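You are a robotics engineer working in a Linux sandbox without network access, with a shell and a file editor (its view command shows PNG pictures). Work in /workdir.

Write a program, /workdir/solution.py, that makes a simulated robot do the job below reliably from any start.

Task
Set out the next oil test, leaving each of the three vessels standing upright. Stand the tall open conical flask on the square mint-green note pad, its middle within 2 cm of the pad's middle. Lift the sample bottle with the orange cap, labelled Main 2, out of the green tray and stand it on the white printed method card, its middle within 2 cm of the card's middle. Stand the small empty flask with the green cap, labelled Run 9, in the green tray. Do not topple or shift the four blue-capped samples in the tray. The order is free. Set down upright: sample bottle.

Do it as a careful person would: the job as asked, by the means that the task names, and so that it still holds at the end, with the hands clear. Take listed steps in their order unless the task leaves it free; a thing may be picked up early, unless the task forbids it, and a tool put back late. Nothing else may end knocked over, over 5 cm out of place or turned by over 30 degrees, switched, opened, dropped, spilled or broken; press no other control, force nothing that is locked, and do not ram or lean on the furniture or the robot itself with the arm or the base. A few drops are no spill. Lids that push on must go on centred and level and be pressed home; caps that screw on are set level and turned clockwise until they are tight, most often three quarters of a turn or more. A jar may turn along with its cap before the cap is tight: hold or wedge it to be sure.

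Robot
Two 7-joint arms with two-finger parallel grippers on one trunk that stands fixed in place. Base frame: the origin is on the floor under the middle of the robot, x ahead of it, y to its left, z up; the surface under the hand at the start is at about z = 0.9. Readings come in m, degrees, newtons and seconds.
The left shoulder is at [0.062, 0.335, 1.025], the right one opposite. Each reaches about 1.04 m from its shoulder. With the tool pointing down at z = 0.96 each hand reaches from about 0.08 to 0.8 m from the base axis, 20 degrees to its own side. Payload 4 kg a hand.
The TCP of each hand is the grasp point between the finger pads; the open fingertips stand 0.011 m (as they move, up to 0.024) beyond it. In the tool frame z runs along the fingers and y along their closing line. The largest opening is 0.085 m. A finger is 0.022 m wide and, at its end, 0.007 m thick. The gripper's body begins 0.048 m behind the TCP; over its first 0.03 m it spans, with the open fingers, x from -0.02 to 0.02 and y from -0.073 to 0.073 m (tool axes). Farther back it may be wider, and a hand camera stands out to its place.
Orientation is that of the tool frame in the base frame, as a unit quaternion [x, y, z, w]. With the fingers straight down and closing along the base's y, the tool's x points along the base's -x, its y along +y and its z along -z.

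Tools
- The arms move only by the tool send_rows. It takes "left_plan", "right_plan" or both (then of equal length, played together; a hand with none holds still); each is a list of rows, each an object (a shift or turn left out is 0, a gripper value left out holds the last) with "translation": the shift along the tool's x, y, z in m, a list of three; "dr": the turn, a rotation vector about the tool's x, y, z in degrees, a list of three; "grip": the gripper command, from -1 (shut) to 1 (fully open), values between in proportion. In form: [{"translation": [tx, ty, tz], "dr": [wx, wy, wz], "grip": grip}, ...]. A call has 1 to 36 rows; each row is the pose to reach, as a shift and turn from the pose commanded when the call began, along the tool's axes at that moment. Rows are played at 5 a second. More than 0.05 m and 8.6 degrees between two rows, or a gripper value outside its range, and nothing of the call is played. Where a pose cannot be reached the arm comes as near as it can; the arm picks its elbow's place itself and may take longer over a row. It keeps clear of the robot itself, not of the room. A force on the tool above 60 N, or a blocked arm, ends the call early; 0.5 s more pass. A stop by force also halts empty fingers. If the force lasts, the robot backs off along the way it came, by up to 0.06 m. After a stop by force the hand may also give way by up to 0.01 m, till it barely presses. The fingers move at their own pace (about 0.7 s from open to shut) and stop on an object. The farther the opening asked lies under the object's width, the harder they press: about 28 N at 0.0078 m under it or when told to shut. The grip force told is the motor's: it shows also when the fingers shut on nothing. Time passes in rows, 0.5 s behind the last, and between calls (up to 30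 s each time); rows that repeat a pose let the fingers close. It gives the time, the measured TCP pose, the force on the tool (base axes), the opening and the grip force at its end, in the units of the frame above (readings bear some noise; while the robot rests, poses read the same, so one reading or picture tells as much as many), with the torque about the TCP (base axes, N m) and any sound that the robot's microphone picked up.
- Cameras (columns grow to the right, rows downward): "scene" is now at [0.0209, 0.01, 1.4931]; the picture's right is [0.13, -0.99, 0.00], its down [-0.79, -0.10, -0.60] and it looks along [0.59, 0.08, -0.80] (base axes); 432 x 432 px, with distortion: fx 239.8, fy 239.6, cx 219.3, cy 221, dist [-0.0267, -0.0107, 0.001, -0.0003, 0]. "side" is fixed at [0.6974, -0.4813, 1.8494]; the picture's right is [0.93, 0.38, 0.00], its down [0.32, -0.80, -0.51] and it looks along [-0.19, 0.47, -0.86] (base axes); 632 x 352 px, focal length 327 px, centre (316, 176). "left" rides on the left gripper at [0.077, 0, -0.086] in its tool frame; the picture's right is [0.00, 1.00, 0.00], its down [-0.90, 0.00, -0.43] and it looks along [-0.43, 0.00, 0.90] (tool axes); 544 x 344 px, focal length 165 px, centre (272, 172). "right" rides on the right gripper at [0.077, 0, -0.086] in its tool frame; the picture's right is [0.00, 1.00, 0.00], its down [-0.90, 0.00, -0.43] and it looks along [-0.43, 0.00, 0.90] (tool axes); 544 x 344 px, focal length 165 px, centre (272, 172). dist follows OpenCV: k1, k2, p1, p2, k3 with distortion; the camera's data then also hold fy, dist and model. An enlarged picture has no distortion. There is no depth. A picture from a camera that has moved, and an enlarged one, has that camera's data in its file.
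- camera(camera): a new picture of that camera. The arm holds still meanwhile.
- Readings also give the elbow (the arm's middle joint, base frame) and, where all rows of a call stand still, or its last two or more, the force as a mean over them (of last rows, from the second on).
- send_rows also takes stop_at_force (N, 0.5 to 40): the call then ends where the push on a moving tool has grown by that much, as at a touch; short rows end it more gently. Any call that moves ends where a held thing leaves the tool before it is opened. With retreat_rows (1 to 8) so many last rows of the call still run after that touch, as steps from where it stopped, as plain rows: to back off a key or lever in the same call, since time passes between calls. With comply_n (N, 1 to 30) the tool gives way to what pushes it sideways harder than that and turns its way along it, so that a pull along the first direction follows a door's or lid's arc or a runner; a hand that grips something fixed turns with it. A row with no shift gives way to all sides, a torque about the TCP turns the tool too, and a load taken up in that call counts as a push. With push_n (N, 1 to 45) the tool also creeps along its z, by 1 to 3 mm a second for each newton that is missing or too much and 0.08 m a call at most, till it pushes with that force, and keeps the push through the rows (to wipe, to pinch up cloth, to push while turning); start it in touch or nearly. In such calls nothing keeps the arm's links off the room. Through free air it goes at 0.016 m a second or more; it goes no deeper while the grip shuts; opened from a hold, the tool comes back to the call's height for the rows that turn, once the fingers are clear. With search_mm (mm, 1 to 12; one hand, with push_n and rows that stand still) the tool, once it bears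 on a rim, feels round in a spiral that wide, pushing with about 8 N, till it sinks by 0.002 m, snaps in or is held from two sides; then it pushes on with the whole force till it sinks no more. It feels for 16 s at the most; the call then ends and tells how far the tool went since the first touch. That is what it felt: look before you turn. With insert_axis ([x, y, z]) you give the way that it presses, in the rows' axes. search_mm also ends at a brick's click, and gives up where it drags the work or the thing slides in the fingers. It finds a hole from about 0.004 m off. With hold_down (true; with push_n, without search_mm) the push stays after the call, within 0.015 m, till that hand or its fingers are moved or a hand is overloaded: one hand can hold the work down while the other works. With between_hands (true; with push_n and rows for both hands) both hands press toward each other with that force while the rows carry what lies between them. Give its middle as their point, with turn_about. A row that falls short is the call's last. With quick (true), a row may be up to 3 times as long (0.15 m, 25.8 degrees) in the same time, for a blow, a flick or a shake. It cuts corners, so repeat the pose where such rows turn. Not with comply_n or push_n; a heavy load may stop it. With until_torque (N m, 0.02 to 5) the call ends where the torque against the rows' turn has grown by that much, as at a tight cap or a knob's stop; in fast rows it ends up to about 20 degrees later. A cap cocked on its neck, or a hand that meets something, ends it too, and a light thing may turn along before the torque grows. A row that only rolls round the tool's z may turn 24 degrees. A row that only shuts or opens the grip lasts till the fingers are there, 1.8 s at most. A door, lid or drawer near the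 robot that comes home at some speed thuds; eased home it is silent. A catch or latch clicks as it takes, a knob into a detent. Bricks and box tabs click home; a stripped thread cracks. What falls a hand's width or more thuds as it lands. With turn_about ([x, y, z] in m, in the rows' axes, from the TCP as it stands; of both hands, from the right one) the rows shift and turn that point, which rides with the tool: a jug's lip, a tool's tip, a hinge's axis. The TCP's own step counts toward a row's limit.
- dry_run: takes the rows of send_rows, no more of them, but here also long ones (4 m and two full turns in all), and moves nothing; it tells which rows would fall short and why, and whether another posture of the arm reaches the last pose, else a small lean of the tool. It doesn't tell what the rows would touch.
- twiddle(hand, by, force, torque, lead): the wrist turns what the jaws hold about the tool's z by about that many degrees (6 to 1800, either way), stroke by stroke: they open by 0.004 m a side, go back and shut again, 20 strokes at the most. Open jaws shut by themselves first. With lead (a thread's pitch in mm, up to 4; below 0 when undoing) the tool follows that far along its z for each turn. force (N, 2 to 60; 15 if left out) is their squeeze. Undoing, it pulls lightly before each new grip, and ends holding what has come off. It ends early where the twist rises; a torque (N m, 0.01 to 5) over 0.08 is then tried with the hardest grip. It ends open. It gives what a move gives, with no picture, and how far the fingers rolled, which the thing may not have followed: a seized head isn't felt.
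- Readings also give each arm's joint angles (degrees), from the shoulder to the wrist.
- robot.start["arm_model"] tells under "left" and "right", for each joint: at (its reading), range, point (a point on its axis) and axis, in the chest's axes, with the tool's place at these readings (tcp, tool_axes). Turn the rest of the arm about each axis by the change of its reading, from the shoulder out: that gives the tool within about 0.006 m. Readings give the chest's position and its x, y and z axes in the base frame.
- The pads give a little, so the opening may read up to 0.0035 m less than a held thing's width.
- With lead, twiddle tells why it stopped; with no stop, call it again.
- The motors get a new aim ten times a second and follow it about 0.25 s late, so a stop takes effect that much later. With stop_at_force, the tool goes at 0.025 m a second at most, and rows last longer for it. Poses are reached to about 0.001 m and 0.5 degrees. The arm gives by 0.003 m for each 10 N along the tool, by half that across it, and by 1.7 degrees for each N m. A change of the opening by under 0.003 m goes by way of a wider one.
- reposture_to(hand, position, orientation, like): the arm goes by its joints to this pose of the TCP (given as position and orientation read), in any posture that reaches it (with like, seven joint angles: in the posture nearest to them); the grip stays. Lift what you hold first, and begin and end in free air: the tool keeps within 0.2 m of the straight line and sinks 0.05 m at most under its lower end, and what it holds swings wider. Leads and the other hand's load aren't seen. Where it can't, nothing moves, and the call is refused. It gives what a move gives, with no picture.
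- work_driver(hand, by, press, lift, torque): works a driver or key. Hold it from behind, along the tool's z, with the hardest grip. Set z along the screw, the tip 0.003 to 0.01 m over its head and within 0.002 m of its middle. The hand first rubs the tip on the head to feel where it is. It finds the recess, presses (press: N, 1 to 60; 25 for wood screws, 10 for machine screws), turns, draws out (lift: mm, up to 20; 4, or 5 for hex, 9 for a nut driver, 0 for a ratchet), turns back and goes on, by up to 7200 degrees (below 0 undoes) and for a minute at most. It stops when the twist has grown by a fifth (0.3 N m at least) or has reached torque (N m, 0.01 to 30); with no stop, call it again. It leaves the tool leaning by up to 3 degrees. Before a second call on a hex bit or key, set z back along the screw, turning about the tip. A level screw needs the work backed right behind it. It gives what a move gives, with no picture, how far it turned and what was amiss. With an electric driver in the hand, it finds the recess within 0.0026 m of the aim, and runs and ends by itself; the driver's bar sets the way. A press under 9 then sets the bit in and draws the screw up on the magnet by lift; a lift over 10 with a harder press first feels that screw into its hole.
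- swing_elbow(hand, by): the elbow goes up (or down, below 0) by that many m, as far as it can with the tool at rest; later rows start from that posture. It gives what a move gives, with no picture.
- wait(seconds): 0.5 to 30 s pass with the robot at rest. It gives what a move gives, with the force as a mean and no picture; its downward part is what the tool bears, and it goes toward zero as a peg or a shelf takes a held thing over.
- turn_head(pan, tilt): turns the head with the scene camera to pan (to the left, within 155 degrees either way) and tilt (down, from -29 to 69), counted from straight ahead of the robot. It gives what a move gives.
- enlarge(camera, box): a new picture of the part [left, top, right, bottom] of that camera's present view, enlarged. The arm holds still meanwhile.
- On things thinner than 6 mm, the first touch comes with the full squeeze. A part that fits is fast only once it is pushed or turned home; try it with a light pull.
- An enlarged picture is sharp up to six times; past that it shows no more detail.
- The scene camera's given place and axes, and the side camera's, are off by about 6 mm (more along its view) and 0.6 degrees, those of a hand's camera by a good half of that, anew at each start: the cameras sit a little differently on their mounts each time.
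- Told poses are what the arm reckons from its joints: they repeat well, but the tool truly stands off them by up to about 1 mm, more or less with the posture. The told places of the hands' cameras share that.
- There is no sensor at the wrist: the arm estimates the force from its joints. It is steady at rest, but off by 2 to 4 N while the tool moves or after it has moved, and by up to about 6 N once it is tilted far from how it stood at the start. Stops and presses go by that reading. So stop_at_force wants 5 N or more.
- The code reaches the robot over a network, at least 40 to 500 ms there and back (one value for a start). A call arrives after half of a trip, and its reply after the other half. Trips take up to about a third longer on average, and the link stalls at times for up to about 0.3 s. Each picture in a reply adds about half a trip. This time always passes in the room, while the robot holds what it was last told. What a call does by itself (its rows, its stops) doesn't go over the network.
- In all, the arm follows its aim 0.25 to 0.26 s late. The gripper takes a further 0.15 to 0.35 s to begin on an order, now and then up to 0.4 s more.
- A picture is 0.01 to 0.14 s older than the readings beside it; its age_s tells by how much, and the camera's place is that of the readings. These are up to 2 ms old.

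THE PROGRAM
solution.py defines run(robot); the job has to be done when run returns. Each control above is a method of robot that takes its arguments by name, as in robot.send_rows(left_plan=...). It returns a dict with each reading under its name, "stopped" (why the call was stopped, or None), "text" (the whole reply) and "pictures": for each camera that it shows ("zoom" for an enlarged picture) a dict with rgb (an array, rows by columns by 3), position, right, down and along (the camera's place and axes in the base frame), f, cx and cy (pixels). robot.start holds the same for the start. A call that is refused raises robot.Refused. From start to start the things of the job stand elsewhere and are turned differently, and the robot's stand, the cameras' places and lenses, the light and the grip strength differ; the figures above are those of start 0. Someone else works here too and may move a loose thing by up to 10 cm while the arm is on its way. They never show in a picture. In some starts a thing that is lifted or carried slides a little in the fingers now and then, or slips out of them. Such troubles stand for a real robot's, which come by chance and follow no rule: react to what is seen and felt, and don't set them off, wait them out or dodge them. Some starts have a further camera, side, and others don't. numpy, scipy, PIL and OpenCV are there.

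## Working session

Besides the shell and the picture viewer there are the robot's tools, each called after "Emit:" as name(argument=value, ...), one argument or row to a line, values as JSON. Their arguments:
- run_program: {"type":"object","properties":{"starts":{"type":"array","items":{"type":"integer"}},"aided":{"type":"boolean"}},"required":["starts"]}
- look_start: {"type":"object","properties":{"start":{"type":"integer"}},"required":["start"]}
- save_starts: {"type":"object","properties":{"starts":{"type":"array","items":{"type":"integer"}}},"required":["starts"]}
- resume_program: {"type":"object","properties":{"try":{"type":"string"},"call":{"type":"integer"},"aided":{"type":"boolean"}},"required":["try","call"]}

Start 0 reads:
t: 0.0
left_position: [0.3615, 0.1043, 1.188]
left_orientation: [0.0, 1.0, 0.0, 0.0]
left_force: [0.0, 0.0, 0.0]
left_wrist_torque: [0.0, 0.0, 0.0]
left_gripper_width: 0.0851
left_grasp_force: 0.0
left_joint angles: [25.1, 9.9, -14.9, 69.9, 2.6, 100.6, 140.8]
left_elbow: [0.126, 0.3048, 1.44]
right_position: [0.3182, -0.2015, 1.2233]
right_orientation: [0.001, 1.0, 0.002, 0.001]
right_force: [0.0, 0.0, 0.0]
right_wrist_torque: [0.0, 0.0, 0.0]
right_gripper_width: 0.0851
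right_grasp_force: 0.1
right_joint angles: [78.3, -4.7, 46.9, 76.9, 3.5, 106.1, 149.5]
right_elbow: [0.0611, -0.361, 1.4452]
chest position: [0.0001, 0.0001, 1.0249]
chest axes: [[1.0, -0.0002, 0.0], [0.0002, 1.0, 0.0], [0.0, 0.0, 1.0]]
head pan, tilt: [7.4, 53.1]
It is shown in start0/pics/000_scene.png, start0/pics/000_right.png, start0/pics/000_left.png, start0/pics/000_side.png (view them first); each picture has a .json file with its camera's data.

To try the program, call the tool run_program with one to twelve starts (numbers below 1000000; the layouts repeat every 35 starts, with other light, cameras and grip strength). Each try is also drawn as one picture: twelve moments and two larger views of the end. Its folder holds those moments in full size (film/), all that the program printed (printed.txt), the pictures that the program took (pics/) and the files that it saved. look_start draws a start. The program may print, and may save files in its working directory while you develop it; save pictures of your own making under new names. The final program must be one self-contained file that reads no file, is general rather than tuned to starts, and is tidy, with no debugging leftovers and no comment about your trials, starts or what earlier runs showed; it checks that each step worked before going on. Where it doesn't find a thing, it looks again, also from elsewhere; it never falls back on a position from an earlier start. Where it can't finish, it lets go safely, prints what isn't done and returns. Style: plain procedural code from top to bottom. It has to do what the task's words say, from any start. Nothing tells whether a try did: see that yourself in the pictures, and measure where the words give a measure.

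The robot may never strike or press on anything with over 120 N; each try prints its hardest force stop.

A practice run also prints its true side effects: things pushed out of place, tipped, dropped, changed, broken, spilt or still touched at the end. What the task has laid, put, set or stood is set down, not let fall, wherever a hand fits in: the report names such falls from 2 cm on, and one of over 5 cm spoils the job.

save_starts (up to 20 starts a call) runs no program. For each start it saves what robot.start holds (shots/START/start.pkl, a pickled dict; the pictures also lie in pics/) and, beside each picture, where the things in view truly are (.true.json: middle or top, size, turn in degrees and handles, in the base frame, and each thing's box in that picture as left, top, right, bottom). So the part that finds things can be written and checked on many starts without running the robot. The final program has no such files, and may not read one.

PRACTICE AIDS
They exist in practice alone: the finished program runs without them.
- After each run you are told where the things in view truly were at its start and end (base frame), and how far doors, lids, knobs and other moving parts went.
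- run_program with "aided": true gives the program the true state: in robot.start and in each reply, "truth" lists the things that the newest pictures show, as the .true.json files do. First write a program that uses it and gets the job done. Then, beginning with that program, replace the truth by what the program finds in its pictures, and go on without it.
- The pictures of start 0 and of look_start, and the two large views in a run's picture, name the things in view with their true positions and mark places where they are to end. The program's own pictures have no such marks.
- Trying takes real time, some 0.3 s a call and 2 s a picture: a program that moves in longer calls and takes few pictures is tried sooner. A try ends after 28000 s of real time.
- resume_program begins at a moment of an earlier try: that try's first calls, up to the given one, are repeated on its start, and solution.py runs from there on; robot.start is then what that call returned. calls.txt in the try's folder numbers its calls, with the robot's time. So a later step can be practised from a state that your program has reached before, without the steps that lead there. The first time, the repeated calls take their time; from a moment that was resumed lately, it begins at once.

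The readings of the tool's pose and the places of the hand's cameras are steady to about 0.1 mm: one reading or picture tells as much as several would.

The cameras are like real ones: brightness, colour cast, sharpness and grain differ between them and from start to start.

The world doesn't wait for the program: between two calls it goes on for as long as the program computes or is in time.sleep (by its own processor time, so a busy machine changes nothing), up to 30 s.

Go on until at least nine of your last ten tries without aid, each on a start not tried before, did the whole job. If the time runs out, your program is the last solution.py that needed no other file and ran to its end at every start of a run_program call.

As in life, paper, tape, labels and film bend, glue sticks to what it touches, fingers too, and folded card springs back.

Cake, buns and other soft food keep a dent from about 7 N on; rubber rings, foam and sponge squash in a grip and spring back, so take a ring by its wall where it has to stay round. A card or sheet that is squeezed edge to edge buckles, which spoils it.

```bash
cd /workdir; ls -laR . | head -50; for f in start0/pics/*.json; do echo $f; cat $f; echo; done; nproc; python3 --version; pip list 2>/dev/null
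```

```text
.:
total 16
drwxr-xr-x  4 agent agent 4096 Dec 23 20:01 .
drwxr-xr-x 22 root  root  4096 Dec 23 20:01 ..
drwxr-xr-x  2 agent agent 4096 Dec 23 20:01 pics
drwxr-xr-x  3 agent agent 4096 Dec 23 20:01 start0

./pics:
total 8
drwxr-xr-x 2 agent agent 4096 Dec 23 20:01 .
drwxr-xr-x 4 agent agent 4096 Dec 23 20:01 ..

./start0:
total 12
drwxr-xr-x 3 agent agent 4096 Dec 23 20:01 .
drwxr-xr-x 4 agent agent 4096 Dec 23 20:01 ..
drwxr-xr-x 2 agent agent 4096 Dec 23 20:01 pics

./start0/pics:
total 1184
drwxr-xr-x 2 agent agent   4096 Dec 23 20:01 .
drwxr-xr-x 3 agent agent   4096 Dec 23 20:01 ..
-rw-r--r-- 1 agent agent    192 Jan  1  1970 000_left.json
-rw-r--r-- 1 agent agent 248123 Jan  1  1970 000_left.png
-rw-r--r-- 1 agent agent    195 Jan  1  1970 000_right.json
-rw-r--r-- 1 agent agent 265231 Jan  1  1970 000_right.png
-rw-r--r-- 1 agent agent    274 Jan  1  1970 000_scene.json
-rw-r--r-- 1 agent agent 306524 Jan  1  1970 000_scene.png
-rw-r--r-- 1 agent agent    198 Jan  1  1970 000_side.json
-rw-r--r-- 1 agent agent 364344 Jan  1  1970 000_side.png
start0/pics/000_left.json
{"position": [0.2838, 0.1049, 1.2732], "right": [0.0003, 1.0, 0.0002], "down": [0.9023, -0.0004, 0.4313], "along": [0.4313, 0.0, -0.9023], "f": 165.2, "cx": 272.0, "cy": 172.0, "age_s": 0.016}
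start0/pics/000_right.json
{"position": [0.241, -0.2023, 1.3099], "right": [0.0017, 1.0, 0.0027], "down": [0.9019, -0.0027, 0.4321], "along": [0.4321, 0.0018, -0.9019], "f": 165.2, "cx": 272.0, "cy": 172.0, "age_s": 0.021}
start0/pics/000_scene.json
{"position": [0.0209, 0.01, 1.4931], "right": [0.128, -0.9918, 0.0], "down": [-0.7936, -0.1024, -0.5998], "along": [0.5949, 0.0768, -0.8002], "f": 239.8, "cx": 219.3, "cy": 221.0, "fy": 239.6, "dist": [-0.0267, -0.0107, 0.001, -0.0003, 0], "model": "radial", "age_s": 0.018}
start0/pics/000_side.json
{"position": [0.6974, -0.4813, 1.8494], "right": [0.9262, 0.3771, 0.0], "down": [0.3239, -0.7955, -0.5121], "along": [-0.1931, 0.4743, -0.8589], "f": 326.8, "cx": 316.0, "cy": 176.0, "age_s": 0.063}
2
Python 3.13.15
```

View /workdir/start0/pics/000_scene.png

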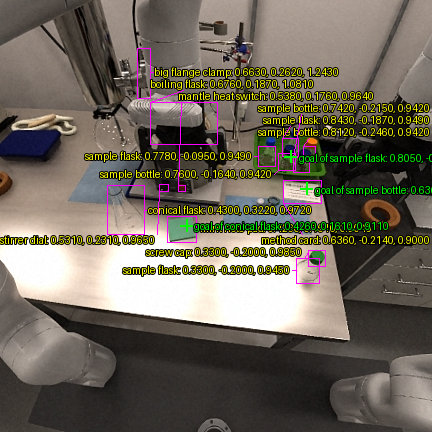

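View /workdir/start0/pics/000_right.png

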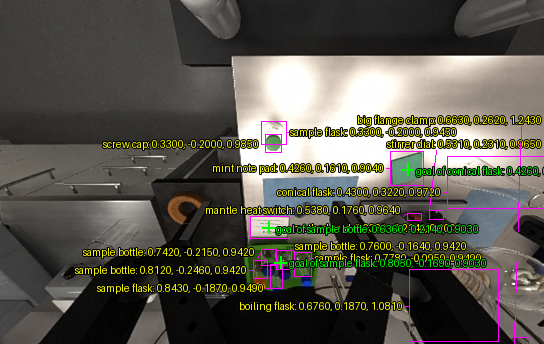

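View /workdir/start0/pics/000_left.png

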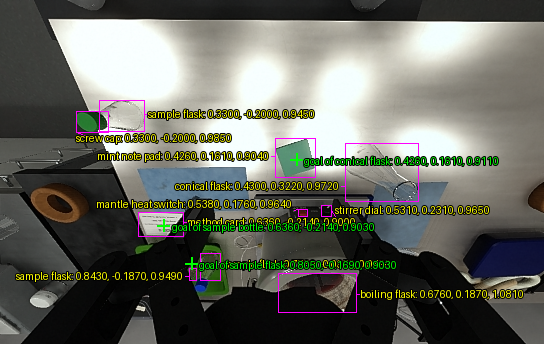

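View /workdir/start0/pics/000_side.png

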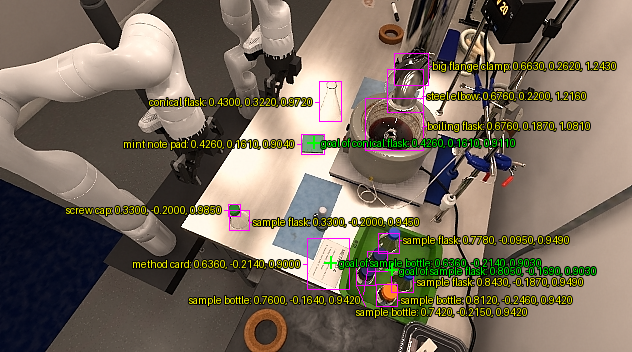

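Emit:
save_starts(
  starts=[0,1,2,3,4,5,6,7,8,9,10,11,12,13,14,15,16,17,18,19],
)

```text
shots/0: start.pkl, pics/000_scene.true.json, pics/000_right.true.json, pics/000_left.true.json, pics/000_side.true.json
shots/1: start.pkl, pics/000_scene.true.json, pics/000_right.true.json, pics/000_left.true.json, pics/000_side.true.json
shots/2: start.pkl, pics/000_scene.true.json, pics/000_right.true.json, pics/000_left.true.json, pics/000_side.true.json
shots/3: start.pkl, pics/000_scene.true.json, pics/000_right.true.json, pics/000_left.true.json, pics/000_side.true.json
shots/4: start.pkl, pics/000_scene.true.json, pics/000_right.true.json, pics/000_left.true.json, pics/000_side.true.json
shots/5: start.pkl, pics/000_scene.true.json, pics/000_right.true.json, pics/000_left.true.json, pics/000_side.true.json
shots/6: start.pkl, pics/000_scene.true.json, pics/000_right.true.json, pics/000_left.true.json, pics/000_side.true.json
shots/7: start.pkl, pics/000_scene.true.json, pics/000_right.true.json, pics/000_left.true.json, pics/000_side.true.json
shots/8: start.pkl, pics/000_scene.true.json, pics/000_right.true.json, pics/000_left.true.json, pics/000_side.true.json
shots/9: start.pkl, pics/000_scene.true.json, pics/000_right.true.json, pics/000_left.true.json, pics/000_side.true.json
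shots/10: start.pkl, pics/000_scene.true.json, pics/000_right.true.json, pics/000_left.true.json, pics/000_side.true.json
shots/11: start.pkl, pics/000_scene.true.json, pics/000_right.true.json, pics/000_left.true.json, pics/000_side.true.json
shots/12: start.pkl, pics/000_scene.true.json, pics/000_right.true.json, pics/000_left.true.json, pics/000_side.true.json
shots/13: start.pkl, pics/000_scene.true.json, pics/000_right.true.json, pics/000_left.true.json, pics/000_side.true.json
shots/14: start.pkl, pics/000_scene.true.json, pics/000_right.true.json, pics/000_left.true.json, pics/000_side.true.json
shots/15: start.pkl, pics/000_scene.true.json, pics/000_right.true.json, pics/000_left.true.json, pics/000_side.true.json
shots/16: start.pkl, pics/000_scene.true.json, pics/000_right.true.json, pics/000_left.true.json, pics/000_side.true.json
shots/17: start.pkl, pics/000_scene.true.json, pics/000_right.true.json, pics/000_left.true.json, pics/000_side.true.json
shots/18: start.pkl, pics/000_scene.true.json, pics/000_right.true.json, pics/000_left.true.json, pics/000_side.true.json
shots/19: start.pkl, pics/000_scene.true.json, pics/000_right.true.json, pics/000_left.true.json, pics/000_side.true.json
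```

```bash
cd /workdir; ls shots/0 shots/0/pics; cat shots/0/pics/000_side.true.json; echo; cat shots/0/pics/000_scene.true.json; python3 -c "
import pickle
d=pickle.load(open('shots/0/start.pkl','rb'))
for k,v in d.items():
    if k=='pictures':
        for c,p in v.items():
            print(c,{a:(b.shape if a=='rgb' else b) for a,b in p.items()})
    else: print(k,repr(v))
"; python3 -c "import numpy, scipy, cv2, PIL; print(numpy.__version__, scipy.__version__, cv2.__version__, PIL.__version__)"; python3 -c "import torch"; python3 -c "import sklearn";python3 -c "import matplotlib"; free -g; which gcc g++ cc
```

```text
shots/0:
pics
start.pkl

shots/0/pics:
000_left.json
000_left.png
000_left.true.json
000_right.json
000_right.png
000_right.true.json
000_scene.json
000_scene.png
000_scene.true.json
000_side.json
000_side.png
000_side.true.json
{"time_s": 0.0, "things": [{"name": "conical flask", "centre": [0.43, 0.322, 0.972], "size": [0.084, 0.084, 0.145], "yaw": -53.0, "tilt": 0, "foot_top_z": [0.9, 1.045], "box": [319, 81, 341, 121]}, {"name": "mint note pad", "centre": [0.426, 0.161, 0.904], "size": [0.076, 0.076, 0.008], "yaw": 19.0, "tilt": 0, "foot_top_z": [0.9, 0.908], "box": [301, 134, 324, 154]}, {"name": "sample bottle", "centre": [0.812, -0.246, 0.942], "size": [0.049, 0.049, 0.078], "yaw": -135.0, "tilt": 0, "foot_top_z": [0.903, 0.981], "box": [376, 284, 397, 306]}, {"name": "method card", "centre": [0.636, -0.214, 0.9], "size": [0.125, 0.088, 0.0], "yaw": -93.0, "tilt": 0, "foot_top_z": [0.9, 0.9], "box": [307, 238, 349, 289]}, {"name": "sample flask", "centre": [0.33, -0.2, 0.945], "size": [0.06, 0.06, 0.091], "yaw": -90.0, "tilt": 0, "foot_top_z": [0.9, 0.991], "box": [229, 210, 249, 230]}, {"name": "green tray", "top": [0.805, -0.169, 0.903], "size":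 [0.2, 0.176], "yaw": -90.0}, {"name": "sample flask", "centre": [0.778, -0.095, 0.949], "size": [0.06, 0.06, 0.091], "yaw": -132.0, "tilt": 0, "foot_top_z": [0.903, 0.994], "box": [378, 233, 399, 253]}, {"name": "sample flask", "centre": [0.843, -0.187, 0.949], "size": [0.06, 0.06, 0.091], "yaw": -128.0, "tilt": 0, "foot_top_z": [0.903, 0.994], "box": [391, 269, 413, 292]}, {"name": "sample bottle", "centre": [0.76, -0.164, 0.942], "size": [0.049, 0.049, 0.078], "yaw": -128.0, "tilt": 0, "foot_top_z": [0.903, 0.981], "box": [367, 251, 387, 271]}, {"name": "sample bottle", "centre": [0.742, -0.215, 0.942], "size": [0.049, 0.049, 0.078], "yaw": -140.0, "tilt": 0, "foot_top_z": [0.903, 0.981], "box": [356, 265, 375, 285]}, {"name": "screw cap", "centre": [0.33, -0.2, 0.985], "size": [0.031, 0.031, 0.019], "yaw": -90.0, "tilt": 0, "foot_top_z": [0.975, 0.994], "box": [228, 204, 240, 216]}, {"name": "mantle heat switch", "centre": [0.538, 0.176, 0.964], "handles": [[0.534, 0.176, 0.973]], "moves": "turns", "axis": [0.0, 1.0, 0.0], "pivot": [0.542, 0.176, 0.965], "now": -0.0, "shut_open": [0.0, 24.0]}, {"name": "stirrer dial", "centre": [0.531, 0.231, 0.965], "handles": [[0.529, 0.231, 0.965]], "moves": "turns", "axis": [1.0, 0.0, 0.0], "pivot": [0.542, 0.231, 0.965], "now": 0.0, "shut_open": [0.0, 270.0]}, {"name": "steel elbow", "centre": [0.676, 0.22, 1.216], "size": [0.111, 0.081, 0.078], "yaw": -90.0, "tilt": 0, "foot_top_z": [1.177, 1.255], "box": [387, 69, 423, 112]}, {"name": "big flange clamp", "centre": [0.663, 0.262, 1.243], "handles": [[0.695, 0.274, 1.277]], "moves": "turns", "axis": [0.26, -0.96, 0.06], "pivot": [0.658, 0.258, 1.171], "now": -0.0, "shut_open": [0.0, 60.0], "box": [394, 53, 428, 85]}, {"name": "boiling flask", "centre": [0.676, 0.187, 1.081], "size":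 [0.204, 0.17, 0.192], "yaw": -90.0, "tilt": 0, "foot_top_z": [0.985, 1.177], "box": [365, 98, 423, 150]}]}
{"time_s": 0.0, "things": [{"name": "conical flask", "centre": [0.43, 0.322, 0.972], "size": [0.084, 0.084, 0.145], "yaw": -53.0, "tilt": 0, "foot_top_z": [0.9, 1.045], "box": [107, 185, 144, 234]}, {"name": "mint note pad", "centre": [0.426, 0.161, 0.904], "size": [0.076, 0.076, 0.008], "yaw": 19.0, "tilt": 0, "foot_top_z": [0.9, 0.908], "box": [167, 216, 196, 242]}, {"name": "sample bottle", "centre": [0.812, -0.246, 0.942], "size": [0.049, 0.049, 0.078], "yaw": -135.0, "tilt": 0, "foot_top_z": [0.903, 0.981], "box": [303, 146, 315, 162]}, {"name": "method card", "centre": [0.636, -0.214, 0.9], "size": [0.125, 0.088, 0.0], "yaw": -93.0, "tilt": 0, "foot_top_z": [0.9, 0.9], "box": [283, 180, 321, 203]}, {"name": "sample flask", "centre": [0.33, -0.2, 0.945], "size": [0.06, 0.06, 0.091], "yaw": -90.0, "tilt": 0, "foot_top_z": [0.9, 0.991], "box": [296, 258, 319, 283]}, {"name": "green tray", "top": [0.805, -0.169, 0.903], "size": [0.2, 0.176], "yaw": -90.0}, {"name": "sample flask", "centre": [0.778, -0.095, 0.949], "size": [0.06, 0.06, 0.091], "yaw": -132.0, "tilt": 0, "foot_top_z": [0.903, 0.994], "box": [258, 146, 275, 166]}, {"name": "sample flask", "centre": [0.843, -0.187, 0.949], "size": [0.06, 0.06, 0.091], "yaw": -128.0, "tilt": 0, "foot_top_z": [0.903, 0.994], "box": [282, 138, 298, 156]}, {"name": "sample bottle", "centre": [0.76, -0.164, 0.942], "size": [0.049, 0.049, 0.078], "yaw": -128.0, "tilt": 0, "foot_top_z": [0.903, 0.981], "box": [278, 153, 295, 170]}, {"name": "sample bottle", "centre": [0.742, -0.215, 0.942], "size": [0.049, 0.049, 0.078], "yaw": -140.0, "tilt": 0, "foot_top_z": [0.903, 0.981], "box": [293, 157, 309, 172]}, {"name": "screw cap",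 "centre": [0.33, -0.2, 0.985], "size": [0.031, 0.031, 0.019], "yaw": -90.0, "tilt": 0, "foot_top_z": [0.975, 0.994], "box": [308, 250, 325, 266]}, {"name": "mantle heat switch", "centre": [0.538, 0.176, 0.964], "handles": [[0.534, 0.176, 0.973]], "moves": "turns", "axis": [0.0, 1.0, 0.0], "pivot": [0.542, 0.176, 0.965], "now": -0.0, "shut_open": [0.0, 24.0], "box": [178, 185, 185, 191]}, {"name": "stirrer dial", "centre": [0.531, 0.231, 0.965], "handles": [[0.529, 0.231, 0.965]], "moves": "turns", "axis": [1.0, 0.0, 0.0], "pivot": [0.542, 0.231, 0.965], "now": 0.0, "shut_open": [0.0, 270.0], "box": [159, 184, 168, 191]}, {"name": "steel elbow", "centre": [0.676, 0.22, 1.216], "size": [0.111, 0.081, 0.078], "yaw": -90.0, "tilt": 0, "foot_top_z": [1.177, 1.255]}, {"name": "big flange clamp", "centre": [0.663, 0.262, 1.243], "handles": [[0.695, 0.274, 1.277]], "moves": "turns", "axis": [0.26, -0.96, 0.06], "pivot": [0.658, 0.258, 1.171], "now": -0.0, "shut_open": [0.0, 60.0], "box": [137, 48, 150, 98]}, {"name": "boiling flask", "centre": [0.676, 0.187, 1.081], "size": [0.204, 0.17, 0.192], "yaw": -90.0, "tilt": 0, "foot_top_z": [0.985, 1.177], "box": [150, 102, 217, 144]}]}stopped None
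text 't: 0.0\nleft_position: [0.3615, 0.1043, 1.188]\nleft_orientation: [0.0, 1.0, 0.0, 0.0]\nleft_force: [0.0, 0.0, 0.0]\nleft_wrist_torque: [0.0, 0.0, 0.0]\nleft_gripper_width: 0.0851\nleft_grasp_force: 0.0\nleft_joint angles: [25.1, 9.9, -14.9, 69.9, 2.6, 100.6, 140.8]\nleft_elbow: [0.126, 0.3048, 1.44]\nright_position: [0.3182, -0.2015, 1.2233]\nright_orientation: [0.001, 1.0, 0.002, 0.001]\nright_force: [0.0, 0.0, 0.0]\nright_wrist_torque: [0.0, 0.0, 0.0]\nright_gripper_width: 0.0851\nright_grasp_force: 0.1\nright_joint angles: [78.3, -4.7, 46.9, 76.9, 3.5, 106.1, 149.5]\nright_elbow: [0.0611, -0.361, 1.4452]\nchest position: [0.0001, 0.0001, 1.0249]\nchest axes: [[1.0, -0.0002, 0.0], [0.0002, 1.0, 0.0], [0.0, 0.0, 1.0]]\nhead pan, tilt: [7.4, 53.1]'
t 0.0
left_position [0.3615, 0.1043, 1.188]
left_orientation [0.0, 1.0, 0.0, 0.0]
left_force [0.0, 0.0, 0.0]
left_wrist_torque [0.0, 0.0, 0.0]
left_gripper_width 0.0851
left_grasp_force 0.0
left_joint angles [25.1, 9.9, -14.9, 69.9, 2.6, 100.6, 140.8]
left_elbow [0.126, 0.3048, 1.44]
right_position [0.3182, -0.2015, 1.2233]
right_orientation [0.001, 1.0, 0.002, 0.001]
right_force [0.0, 0.0, 0.0]
right_wrist_torque [0.0, 0.0, 0.0]
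right_gripper_width 0.0851
right_grasp_force 0.1
right_joint angles [78.3, -4.7, 46.9, 76.9, 3.5, 106.1, 149.5]
right_elbow [0.0611, -0.361, 1.4452]
chest position [0.0001, 0.0001, 1.0249]
chest axes [[1.0, -0.0002, 0.0], [0.0002, 1.0, 0.0], [0.0, 0.0, 1.0]]
head pan, tilt [7.4, 53.1]
scene {'position': array([0.0209, 0.01  , 1.4931]), 'right': array([ 0.128 , -0.9918,  0.    ]), 'down': array([-0.7936, -0.1024, -0.5998]), 'along': array([ 0.5949,  0.0768, -0.8002]), 'f': 239.8, 'cx': 219.3, 'cy': 221.0, 'fy': 239.6, 'dist': array([-0.0267, -0.0107,  0.001 , -0.0003,  0.    ]), 'model': 'radial', 'age_s': 0.018, 'rgb': (432, 432, 3)}
right {'position': array([ 0.241 , -0.2023,  1.3099]), 'right': array([0.0017, 1.    , 0.0027]), 'down': array([ 0.9019, -0.0027,  0.4321]), 'along': array([ 0.4321,  0.0018, -0.9019]), 'f': 165.2, 'cx': 272.0, 'cy': 172.0, 'age_s': 0.021, 'rgb': (344, 544, 3)}
left {'position': array([0.2838, 0.1049, 1.2732]), 'right': array([3.e-04, 1.e+00, 2.e-04]), 'down': array([ 9.023e-01, -4.000e-04,  4.313e-01]), 'along': array([ 0.4313,  0.    , -0.9023]), 'f': 165.2, 'cx': 272.0, 'cy': 172.0, 'age_s': 0.016, 'rgb': (344, 544, 3)}
side {'position': array([ 0.6974, -0.4813,  1.8494]), 'right': array([0.9262, 0.3771, 0.    ]), 'down': array([ 0.3239, -0.7955, -0.5121]), 'along': array([-0.1931,  0.4743, -0.8589]), 'f': 326.8, 'cx': 316.0, 'cy': 176.0, 'age_s': 0.063, 'rgb': (352, 632, 3)}
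arm_model {'left': {'at': [25.05, 9.89, -14.86, 69.87, 2.57, 100.56, 140.77], 'range': [[-175.0, 175.0], [-126.0, 126.0], [-175.0, 175.0], [2.0, 145.0], [-175.0, 175.0], [-117.0, 117.0], [-175.0, 175.0]], 'point': [[0.06, 0.33, -0.1284], [0.0623, 0.3349, 0.0], [0.0977, 0.3253, 0.2073], [0.1264, 0.3051, 0.4148], [0.281, 0.1706, 0.4533], [0.3616, 0.1046, 0.4727], [0.3615, 0.1045, 0.3052]], 'axis': [[0.0, 0.0, -1.0], [0.4235, 0.9059, 0.0], [0.1556, -0.0727, 0.9851], [0.6382, 0.7686, -0.0441], [0.7615, -0.6218, 0.1832], [0.6325, 0.7746, 0.0001], [0.0001, 0.0, -1.0]], 'slides': [False, False, False, False, False, False, False], 'tcp': [0.3615, 0.1045, 0.1632], 'tool_axes': [[-1.0, 0.0001, -0.0001], [0.0001, 1.0, 0.0], [0.0001, 0.0, -1.0]]}, 'right': {'at': [78.25, -4.71, 46.92, 76.94, 3.48, 106.12, 149.48], 'range': [[-175.0, 175.0], [-126.0, 126.0], [-175.0, 175.0], [2.0, 145.0], [-175.0, 175.0], [-117.0, 117.0], [-175.0, 175.0]], 'point': [[0.06, -0.33, -0.1284], [0.0653, -0.3311, 0.0], [0.068, -0.3493, 0.2097], [0.0611, -0.3608, 0.4197], [0.2304, -0.254, 0.4784], [0.318, -0.2024, 0.5081], [0.3181, -0.2018, 0.3406]], 'axis': [[0.0, 0.0, 1.0], [-0.979, 0.2036, 0.0], [0.0167, 0.0804, -0.9966], [-0.5204, 0.8518, 0.06], [-0.8279, -0.4861, -0.2798], [-0.5068, 0.8621, 0.0018], [-0.001, -0.0026, 1.0]], 'slides': [False, False, False, False, False, False, False], 'tcp': [0.3182, -0.2014, 0.1986], 'tool_axes': [[-1.0, 0.0012, -0.001], [0.0012, 1.0, 0.0026], [0.001, 0.0026, -1.0]]}}
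2.3.5 1.16.1 4.12.0 12.3.0
               total        used        free      shared  buff/cache   available
Mem:               3           0           3           0           0           3
Swap:              0           0           0Traceback (most recent call last):
  File "<string>", line 1, in <module>
    import torch
ModuleNotFoundError: No module named 'torch'
Traceback (most recent call last):
  File "<string>", line 1, in <module>
    import sklearn
ModuleNotFoundError: No module named 'sklearn'
Traceback (most recent call last):
  File "<string>", line 1, in <module>
    import matplotlib
ModuleNotFoundError: No module named 'matplotlib'
which: no gcc in (/usr/local/sbin:/usr/local/bin:/usr/sbin:/usr/bin:/sbin:/bin)
which: no g++ in (/usr/local/sbin:/usr/local/bin:/usr/sbin:/usr/bin:/sbin:/bin)
which: no cc in (/usr/local/sbin:/usr/local/bin:/usr/sbin:/usr/bin:/sbin:/bin)
```

```bash
cd /workdir; mkdir -p dev view; cat > dev/common.py <<'E'
import pickle, json, glob, numpy as np, cv2
from PIL import Image
def load(s): return pickle.load(open(f'/workdir/shots/{s}/start.pkl','rb'))
def truth(s):
    out={}
    for f in sorted(glob.glob(f'/workdir/shots/{s}/pics/*.true.json')):
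        for t in json.load(open(f))['things']:
            key=(t['name'],tuple(t.get('centre',t.get('top'))))
            out[key]=t
    return list(out.values())
def sheet(ims,cols,path,scale=1):
    h=max(i.shape[0] for i in ims); w=max(i.shape[1] for i in ims)
    rows=(len(ims)+cols-1)//cols
    S=np.zeros((rows*h,cols*w,3),np.uint8)
    for k,i in enumerate(ims):
        S[k//cols*h:k//cols*h+i.shape[0],k%cols*w:k%cols*w+i.shape[1]]=i
    if scale!=1: S=cv2.resize(S,None,fx=scale,fy=scale,interpolation=cv2.INTER_CUBIC)
    Image.fromarray(S).save(path)
E
cd dev; python3 -c "
from common import *
for s in range(20):
    d=load(s); print('==',s,list(d['pictures']),d['left_position'],d['right_position'],d['chest position'],d['head pan, tilt'])
    for t in truth(s):
        if t['name'] in('steel elbow','big flange clamp','stirrer dial','mantle heat switch'): continue
        print('   ',t['name'],t.get('centre',t.get('top')),t['size'],t['yaw'])
" | head -120
python3 -c "
from common import *
sheet([load(s)['pictures']['scene']['rgb'] for s in range(0,12)],4,'../view/a.png')
sheet([load(s)['pictures']['side']['rgb'] for s in range(0,1)],1,'../view/b.png',2.5)
"
```

```text
== 0 ['scene', 'right', 'left', 'side'] [0.3615, 0.1043, 1.188] [0.3182, -0.2015, 1.2233] [0.0001, 0.0001, 1.0249] [7.4, 53.1]
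    conical flask [0.43, 0.322, 0.972] [0.084, 0.084, 0.145] -53.0
    mint note pad [0.426, 0.161, 0.904] [0.076, 0.076, 0.008] 19.0
    sample bottle [0.812, -0.246, 0.942] [0.049, 0.049, 0.078] -135.0
    method card [0.636, -0.214, 0.9] [0.125, 0.088, 0.0] -93.0
    sample flask [0.33, -0.2, 0.945] [0.06, 0.06, 0.091] -90.0
    green tray [0.805, -0.169, 0.903] [0.2, 0.176] -90.0
    sample flask [0.778, -0.095, 0.949] [0.06, 0.06, 0.091] -132.0
    sample flask [0.843, -0.187, 0.949] [0.06, 0.06, 0.091] -128.0
    sample bottle [0.76, -0.164, 0.942] [0.049, 0.049, 0.078] -128.0
    sample bottle [0.742, -0.215, 0.942] [0.049, 0.049, 0.078] -140.0
    screw cap [0.33, -0.2, 0.985] [0.031, 0.031, 0.019] -90.0
    boiling flask [0.676, 0.187, 1.081] [0.204, 0.17, 0.192] -90.0
== 1 ['scene', 'right', 'left', 'side'] [0.5396, 0.0652, 1.1345] [0.299, -0.229, 1.2236] [0.0, -0.0, 1.0249] [10.3, 52.9]
    conical flask [0.288, 0.232, 0.972] [0.084, 0.084, 0.145] -27.0
    mint note pad [0.286, -0.01, 0.904] [0.076, 0.076, 0.008] -5.0
    sample bottle [0.812, -0.246, 0.942] [0.049, 0.049, 0.078] -135.0
    method card [0.636, -0.213, 0.9] [0.125, 0.088, 0.0] -93.0
    sample flask [0.33, -0.2, 0.945] [0.06, 0.06, 0.091] -90.0
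    green tray [0.805, -0.169, 0.903] [0.2, 0.176] -90.0
    sample flask [0.778, -0.095, 0.949] [0.06, 0.06, 0.091] -132.0
    sample flask [0.843, -0.187, 0.949] [0.06, 0.06, 0.091] -128.0
    sample bottle [0.76, -0.164, 0.942] [0.049, 0.049, 0.078] -128.0
    sample bottle [0.742, -0.215, 0.942] [0.049, 0.049, 0.078] -140.0
    boiling flask [0.676, 0.188, 1.081] [0.204, 0.17, 0.192] -90.0
    screw cap [0.33, -0.2, 0.985] [0.031, 0.031, 0.019] -90.0
    heating mantle [0.684, 0.205, 0.999] [0.293, 0.316, 0.171] -90.0
== 2 ['scene', 'right', 'left', 'side'] [0.3666, 0.0885, 1.1543] [0.3869, -0.249, 1.1494] [-0.0001, 0.0001, 1.0249] [11.0, 48.7]
    conical flask [0.29, 0.306, 0.972] [0.084, 0.084, 0.145] -157.0
    mint note pad [0.293, 0.045, 0.904] [0.076, 0.076, 0.008] 142.0
    sample bottle [0.812, -0.246, 0.942] [0.049, 0.049, 0.078] -135.0
    method card [0.636, -0.213, 0.9] [0.125, 0.088, 0.0] -93.0
    sample flask [0.33, -0.2, 0.945] [0.06, 0.06, 0.091] -90.0
    green tray [0.805, -0.169, 0.903] [0.2, 0.176] -90.0
    sample flask [0.778, -0.095, 0.949] [0.06, 0.06, 0.091] -132.0
    sample flask [0.843, -0.187, 0.949] [0.06, 0.06, 0.091] -128.0
    sample bottle [0.76, -0.164, 0.942] [0.049, 0.049, 0.078] -128.0
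    sample bottle [0.742, -0.215, 0.942] [0.049, 0.049, 0.078] -140.0
    screw cap [0.33, -0.2, 0.985] [0.031, 0.031, 0.019] -90.0Traceback (most recent call last):
  File "<string>", line 7, in <module>
    print('   ',t['name'],t.get('centre',t.get('top')),t['size'],t['yaw'])
                                                       ~^^^^^^^^
KeyError: 'size'
```

View /workdir/view/a.png

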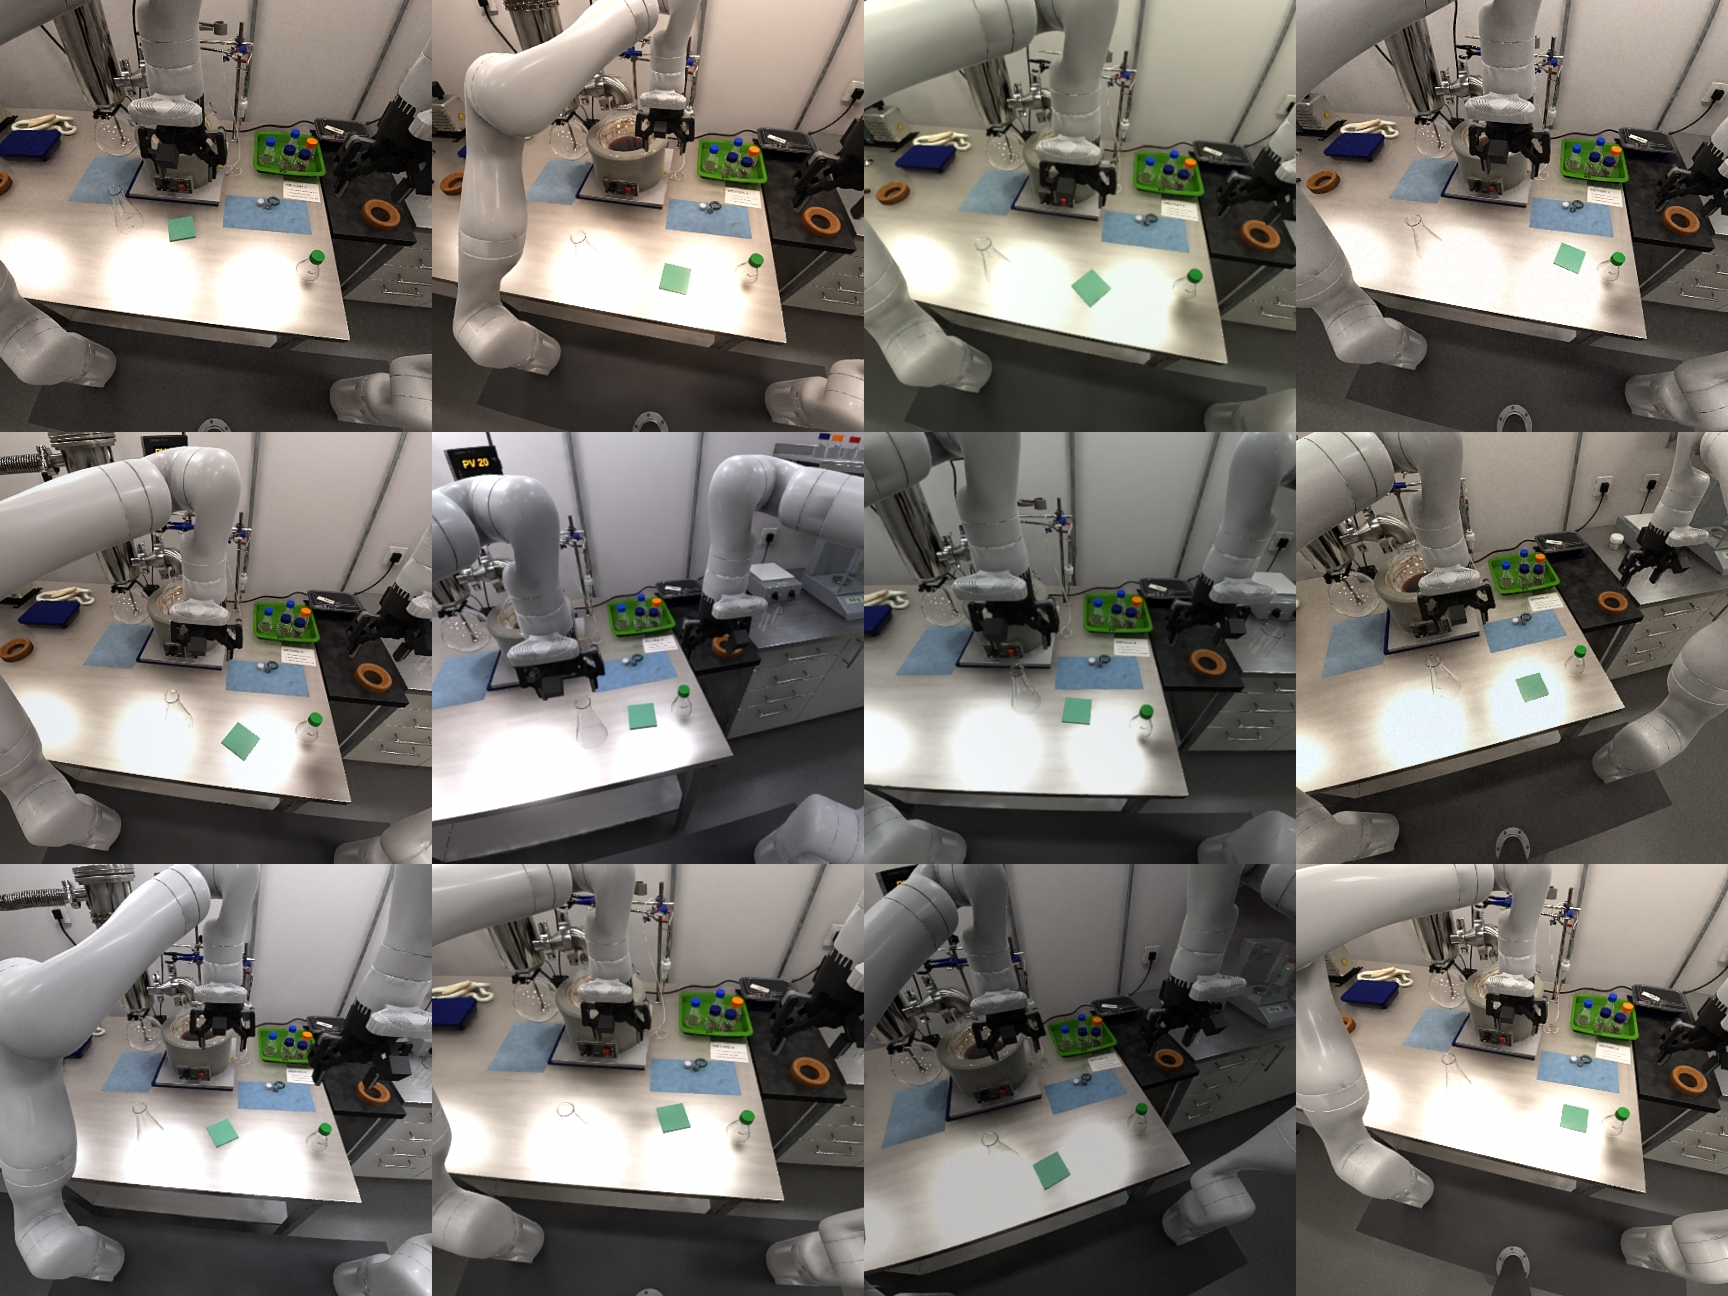

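View /workdir/view/b.png

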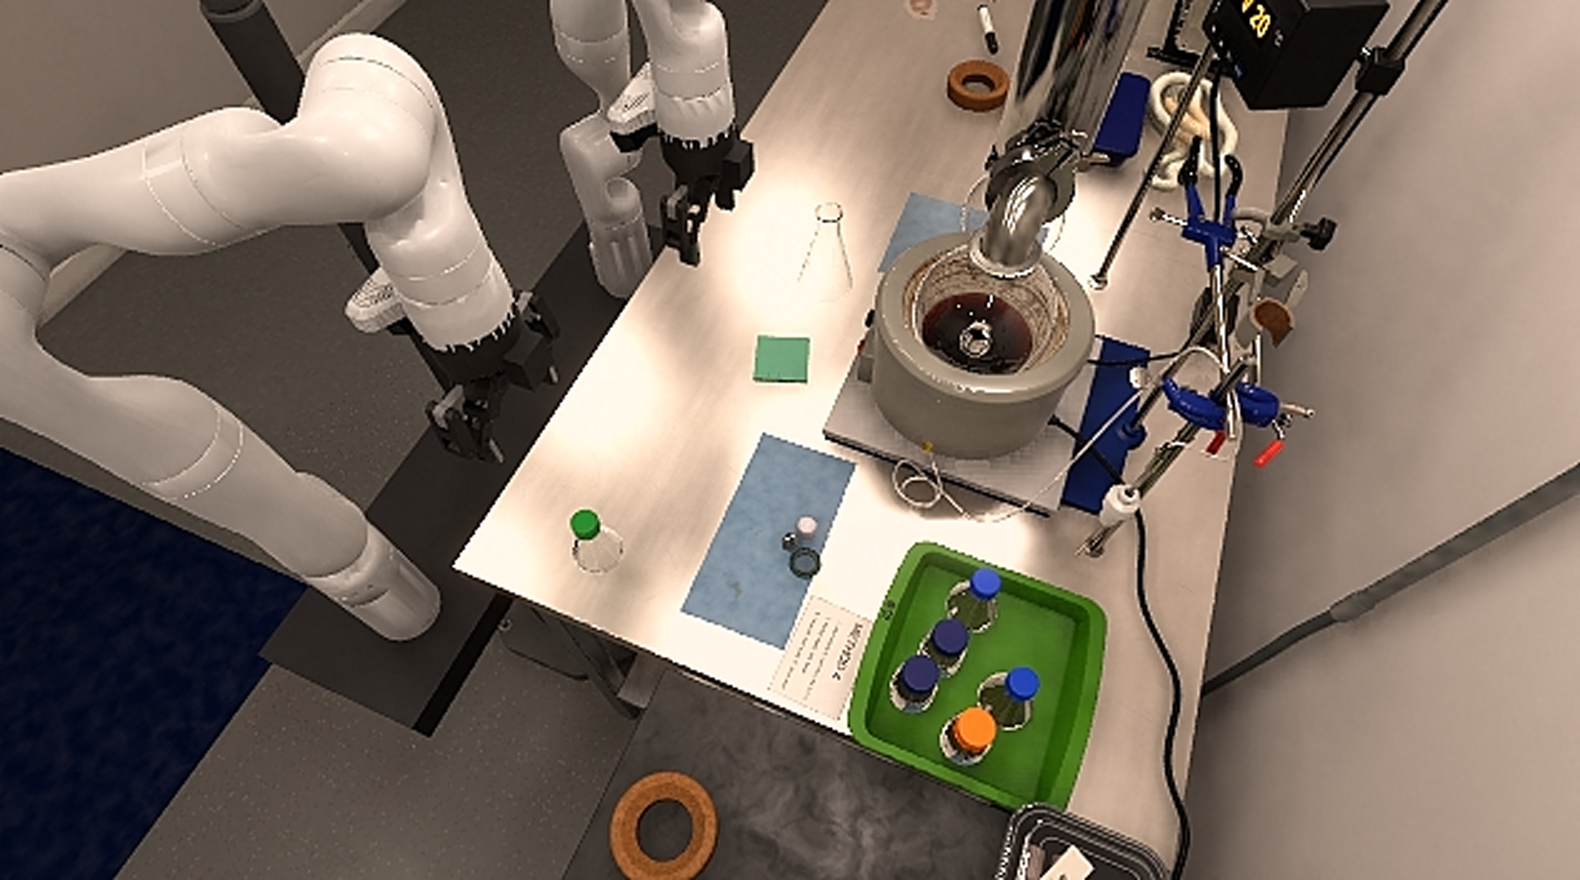

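```bash
cd /workdir/dev; python3 -c "
from common import *
names=set()
for s in range(20):
    d=load(s); T=truth(s)
    print('==',s,'side' in d['pictures'],d['left_position'],d['left_orientation'],d['right_position'],d['right_orientation'],d['chest position'],d['head pan, tilt'])
    o=''
    for t in T:
        names.add(t['name'])
        if t['name'] in('conical flask','mint note pad','method card','green tray','screw cap','boiling flask'):
            o+=f\" {t['name'].split()[0]}{t.get('centre',t.get('top'))}{t['yaw']:.0f}\"
    print(o)
    tr=[t for t in T if t['name']=='green tray'][0]; a=np.radians(tr['yaw']+90); R=np.array([[np.cos(a),np.sin(a)],[-np.sin(a),np.cos(a)]])
    print('     rel:',sorted([(t['name'][7:8],)+tuple(np.round(R@(np.array(t['centre'][:2])-tr['top'][:2]),3).tolist()) for t in T if t['name'] in ('sample flask','sample bottle')]))
print(names)
"
```

```text
== 0 True [0.3615, 0.1043, 1.188] [0.0, 1.0, 0.0, 0.0] [0.3182, -0.2015, 1.2233] [0.001, 1.0, 0.002, 0.001] [0.0001, 0.0001, 1.0249] [7.4, 53.1]
 conical[0.43, 0.322, 0.972]-53 mint[0.426, 0.161, 0.904]19 method[0.636, -0.214, 0.9]-93 green[0.805, -0.169, 0.903]-90 screw[0.33, -0.2, 0.985]-90 boiling[0.676, 0.187, 1.081]-90
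     rel: [('b', -0.063, -0.046), ('b', -0.045, 0.005), ('b', 0.007, -0.077), ('f', -0.475, -0.031), ('f', -0.027, 0.074), ('f', 0.038, -0.018)]
== 1 True [0.5396, 0.0652, 1.1345] [0.0, 1.0, 0.0, 0.0] [0.299, -0.229, 1.2236] [0.001, 1.0, 0.0, 0.0] [0.0, -0.0, 1.0249] [10.3, 52.9]
 conical[0.288, 0.232, 0.972]-27 mint[0.286, -0.01, 0.904]-5 method[0.636, -0.213, 0.9]-93 green[0.805, -0.169, 0.903]-90 boiling[0.676, 0.188, 1.081]-90 screw[0.33, -0.2, 0.985]-90
     rel: [('b', -0.063, -0.046), ('b', -0.045, 0.005), ('b', 0.007, -0.077), ('f', -0.475, -0.031), ('f', -0.027, 0.074), ('f', 0.038, -0.018)]
== 2 True [0.3666, 0.0885, 1.1543] [-0.001, 1.0, 0.0, 0.0] [0.3869, -0.249, 1.1494] [0.001, 1.0, -0.001, 0.001] [-0.0001, 0.0001, 1.0249] [11.0, 48.7]
 conical[0.29, 0.306, 0.972]-157 mint[0.293, 0.045, 0.904]142 method[0.636, -0.213, 0.9]-93 green[0.805, -0.169, 0.903]-90 screw[0.33, -0.2, 0.985]-90
     rel: [('b', -0.063, -0.046), ('b', -0.045, 0.005), ('b', 0.007, -0.077), ('f', -0.475, -0.031), ('f', -0.027, 0.074), ('f', 0.038, -0.018)]
== 3 True [0.3672, 0.081, 1.2005] [0.0, 1.0, 0.0, 0.0] [0.3687, -0.275, 1.1529] [0.0, 1.0, 0.0, 0.0] [-0.0002, 0.0, 1.0248] [10.0, 52.9]
 conical[0.319, 0.325, 0.972]163 mint[0.358, -0.093, 0.904]163 method[0.636, -0.214, 0.9]-93 green[0.805, -0.169, 0.903]-90 screw[0.33, -0.2, 0.985]-90
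     rel: [('b', -0.063, -0.046), ('b', -0.045, 0.005), ('b', 0.007, -0.077), ('f', -0.475, -0.031), ('f', -0.027, 0.074), ('f', 0.038, -0.018)]
== 4 True [0.368, 0.0765, 1.1501] [0.001, 1.0, 0.0, 0.0] [0.3757, -0.267, 1.189] [0.0, 1.0, 0.001, 0.0] [0.0001, -0.0001, 1.0248] [6.7, 46.4]
 conical[0.315, 0.161, 0.972]-23 mint[0.287, -0.019, 0.904]58 method[0.636, -0.214, 0.9]-93 green[0.805, -0.169, 0.903]-90 screw[0.33, -0.2, 0.985]-90 boiling[0.676, 0.187, 1.081]-90
     rel: [('b', -0.063, -0.046), ('b', -0.045, 0.005), ('b', 0.007, -0.077), ('f', -0.475, -0.031), ('f', -0.027, 0.074), ('f', 0.038, -0.018)]
== 5 True [0.3708, 0.067, 1.1338] [0.0, 1.0, 0.0, 0.001] [0.3953, -0.2347, 1.1463] [0.0, 1.0, -0.002, -0.001] [-0.0001, 0.0, 1.0249] [-13.1, 42.2]
 conical[0.406, 0.057, 0.972]165 mint[0.433, -0.084, 0.904]85 method[0.736, -0.213, 0.9]-93 green[0.905, -0.169, 0.903]-90 screw[0.43, -0.2, 0.985]-90
     rel: [('b', -0.063, -0.046), ('b', -0.045, 0.005), ('b', 0.007, -0.077), ('f', -0.475, -0.031), ('f', -0.027, 0.074), ('f', 0.038, -0.018)]
== 6 True [0.3566, 0.1197, 1.1835] [0.001, 1.0, 0.0, 0.0] [0.3989, -0.2288, 1.1577] [0.0, 1.0, 0.0, 0.002] [-0.0001, -0.0001, 1.0247] [1.3, 45.8]
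 conical[0.402, 0.166, 0.972]-14 mint[0.377, 0.019, 0.904]175 method[0.636, -0.164, 0.9]-93 green[0.805, -0.119, 0.903]-90 screw[0.33, -0.15, 0.985]-90
     rel: [('b', -0.063, -0.046), ('b', -0.045, 0.005), ('b', 0.007, -0.077), ('f', -0.475, -0.031), ('f', -0.027, 0.074), ('f', 0.038, -0.018)]
== 7 True [0.3762, -0.002, 1.1357] [0.001, 1.0, 0.0, -0.001] [0.413, -0.4715, 1.1305] [-0.001, 1.0, 0.0, 0.0] [0.0, 0.0001, 1.0248] [-15.3, 53.6]
 conical[0.359, 0.088, 0.972]-119 mint[0.297, -0.152, 0.904]-176 method[0.636, -0.314, 0.9]-93 green[0.805, -0.269, 0.903]-90 screw[0.33, -0.3, 0.985]-90 boiling[0.676, 0.087, 1.081]-90
     rel: [('b', -0.063, -0.046), ('b', -0.045, 0.005), ('b', 0.007, -0.077), ('f', -0.475, -0.031), ('f', -0.027, 0.074), ('f', 0.038, -0.018)]
== 8 True [0.4578, 0.0431, 1.1933] [-0.001, 1.0, 0.0, 0.001] [0.3257, -0.1887, 1.2239] [0.001, 1.0, 0.0, -0.001] [0.0001, -0.0001, 1.025] [5.2, 45.7]
 conical[0.368, 0.258, 0.972]35 mint[0.397, 0.037, 0.904]-149 method[0.686, -0.264, 0.9]-93 screw[0.38, -0.25, 0.985]-90 boiling[0.726, 0.137, 1.081]-90Traceback (most recent call last):
  File "<string>", line 13, in <module>
    tr=[t for t in T if t['name']=='green tray'][0]; a=np.radians(tr['yaw']+90); R=np.array([[np.cos(a),np.sin(a)],[-np.sin(a),np.cos(a)]])
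       ~~~~~~~~~~~~~~~~~~~~~~~~~~~~~~~~~~~~~~~~~^^^
IndexError: list index out of range
```

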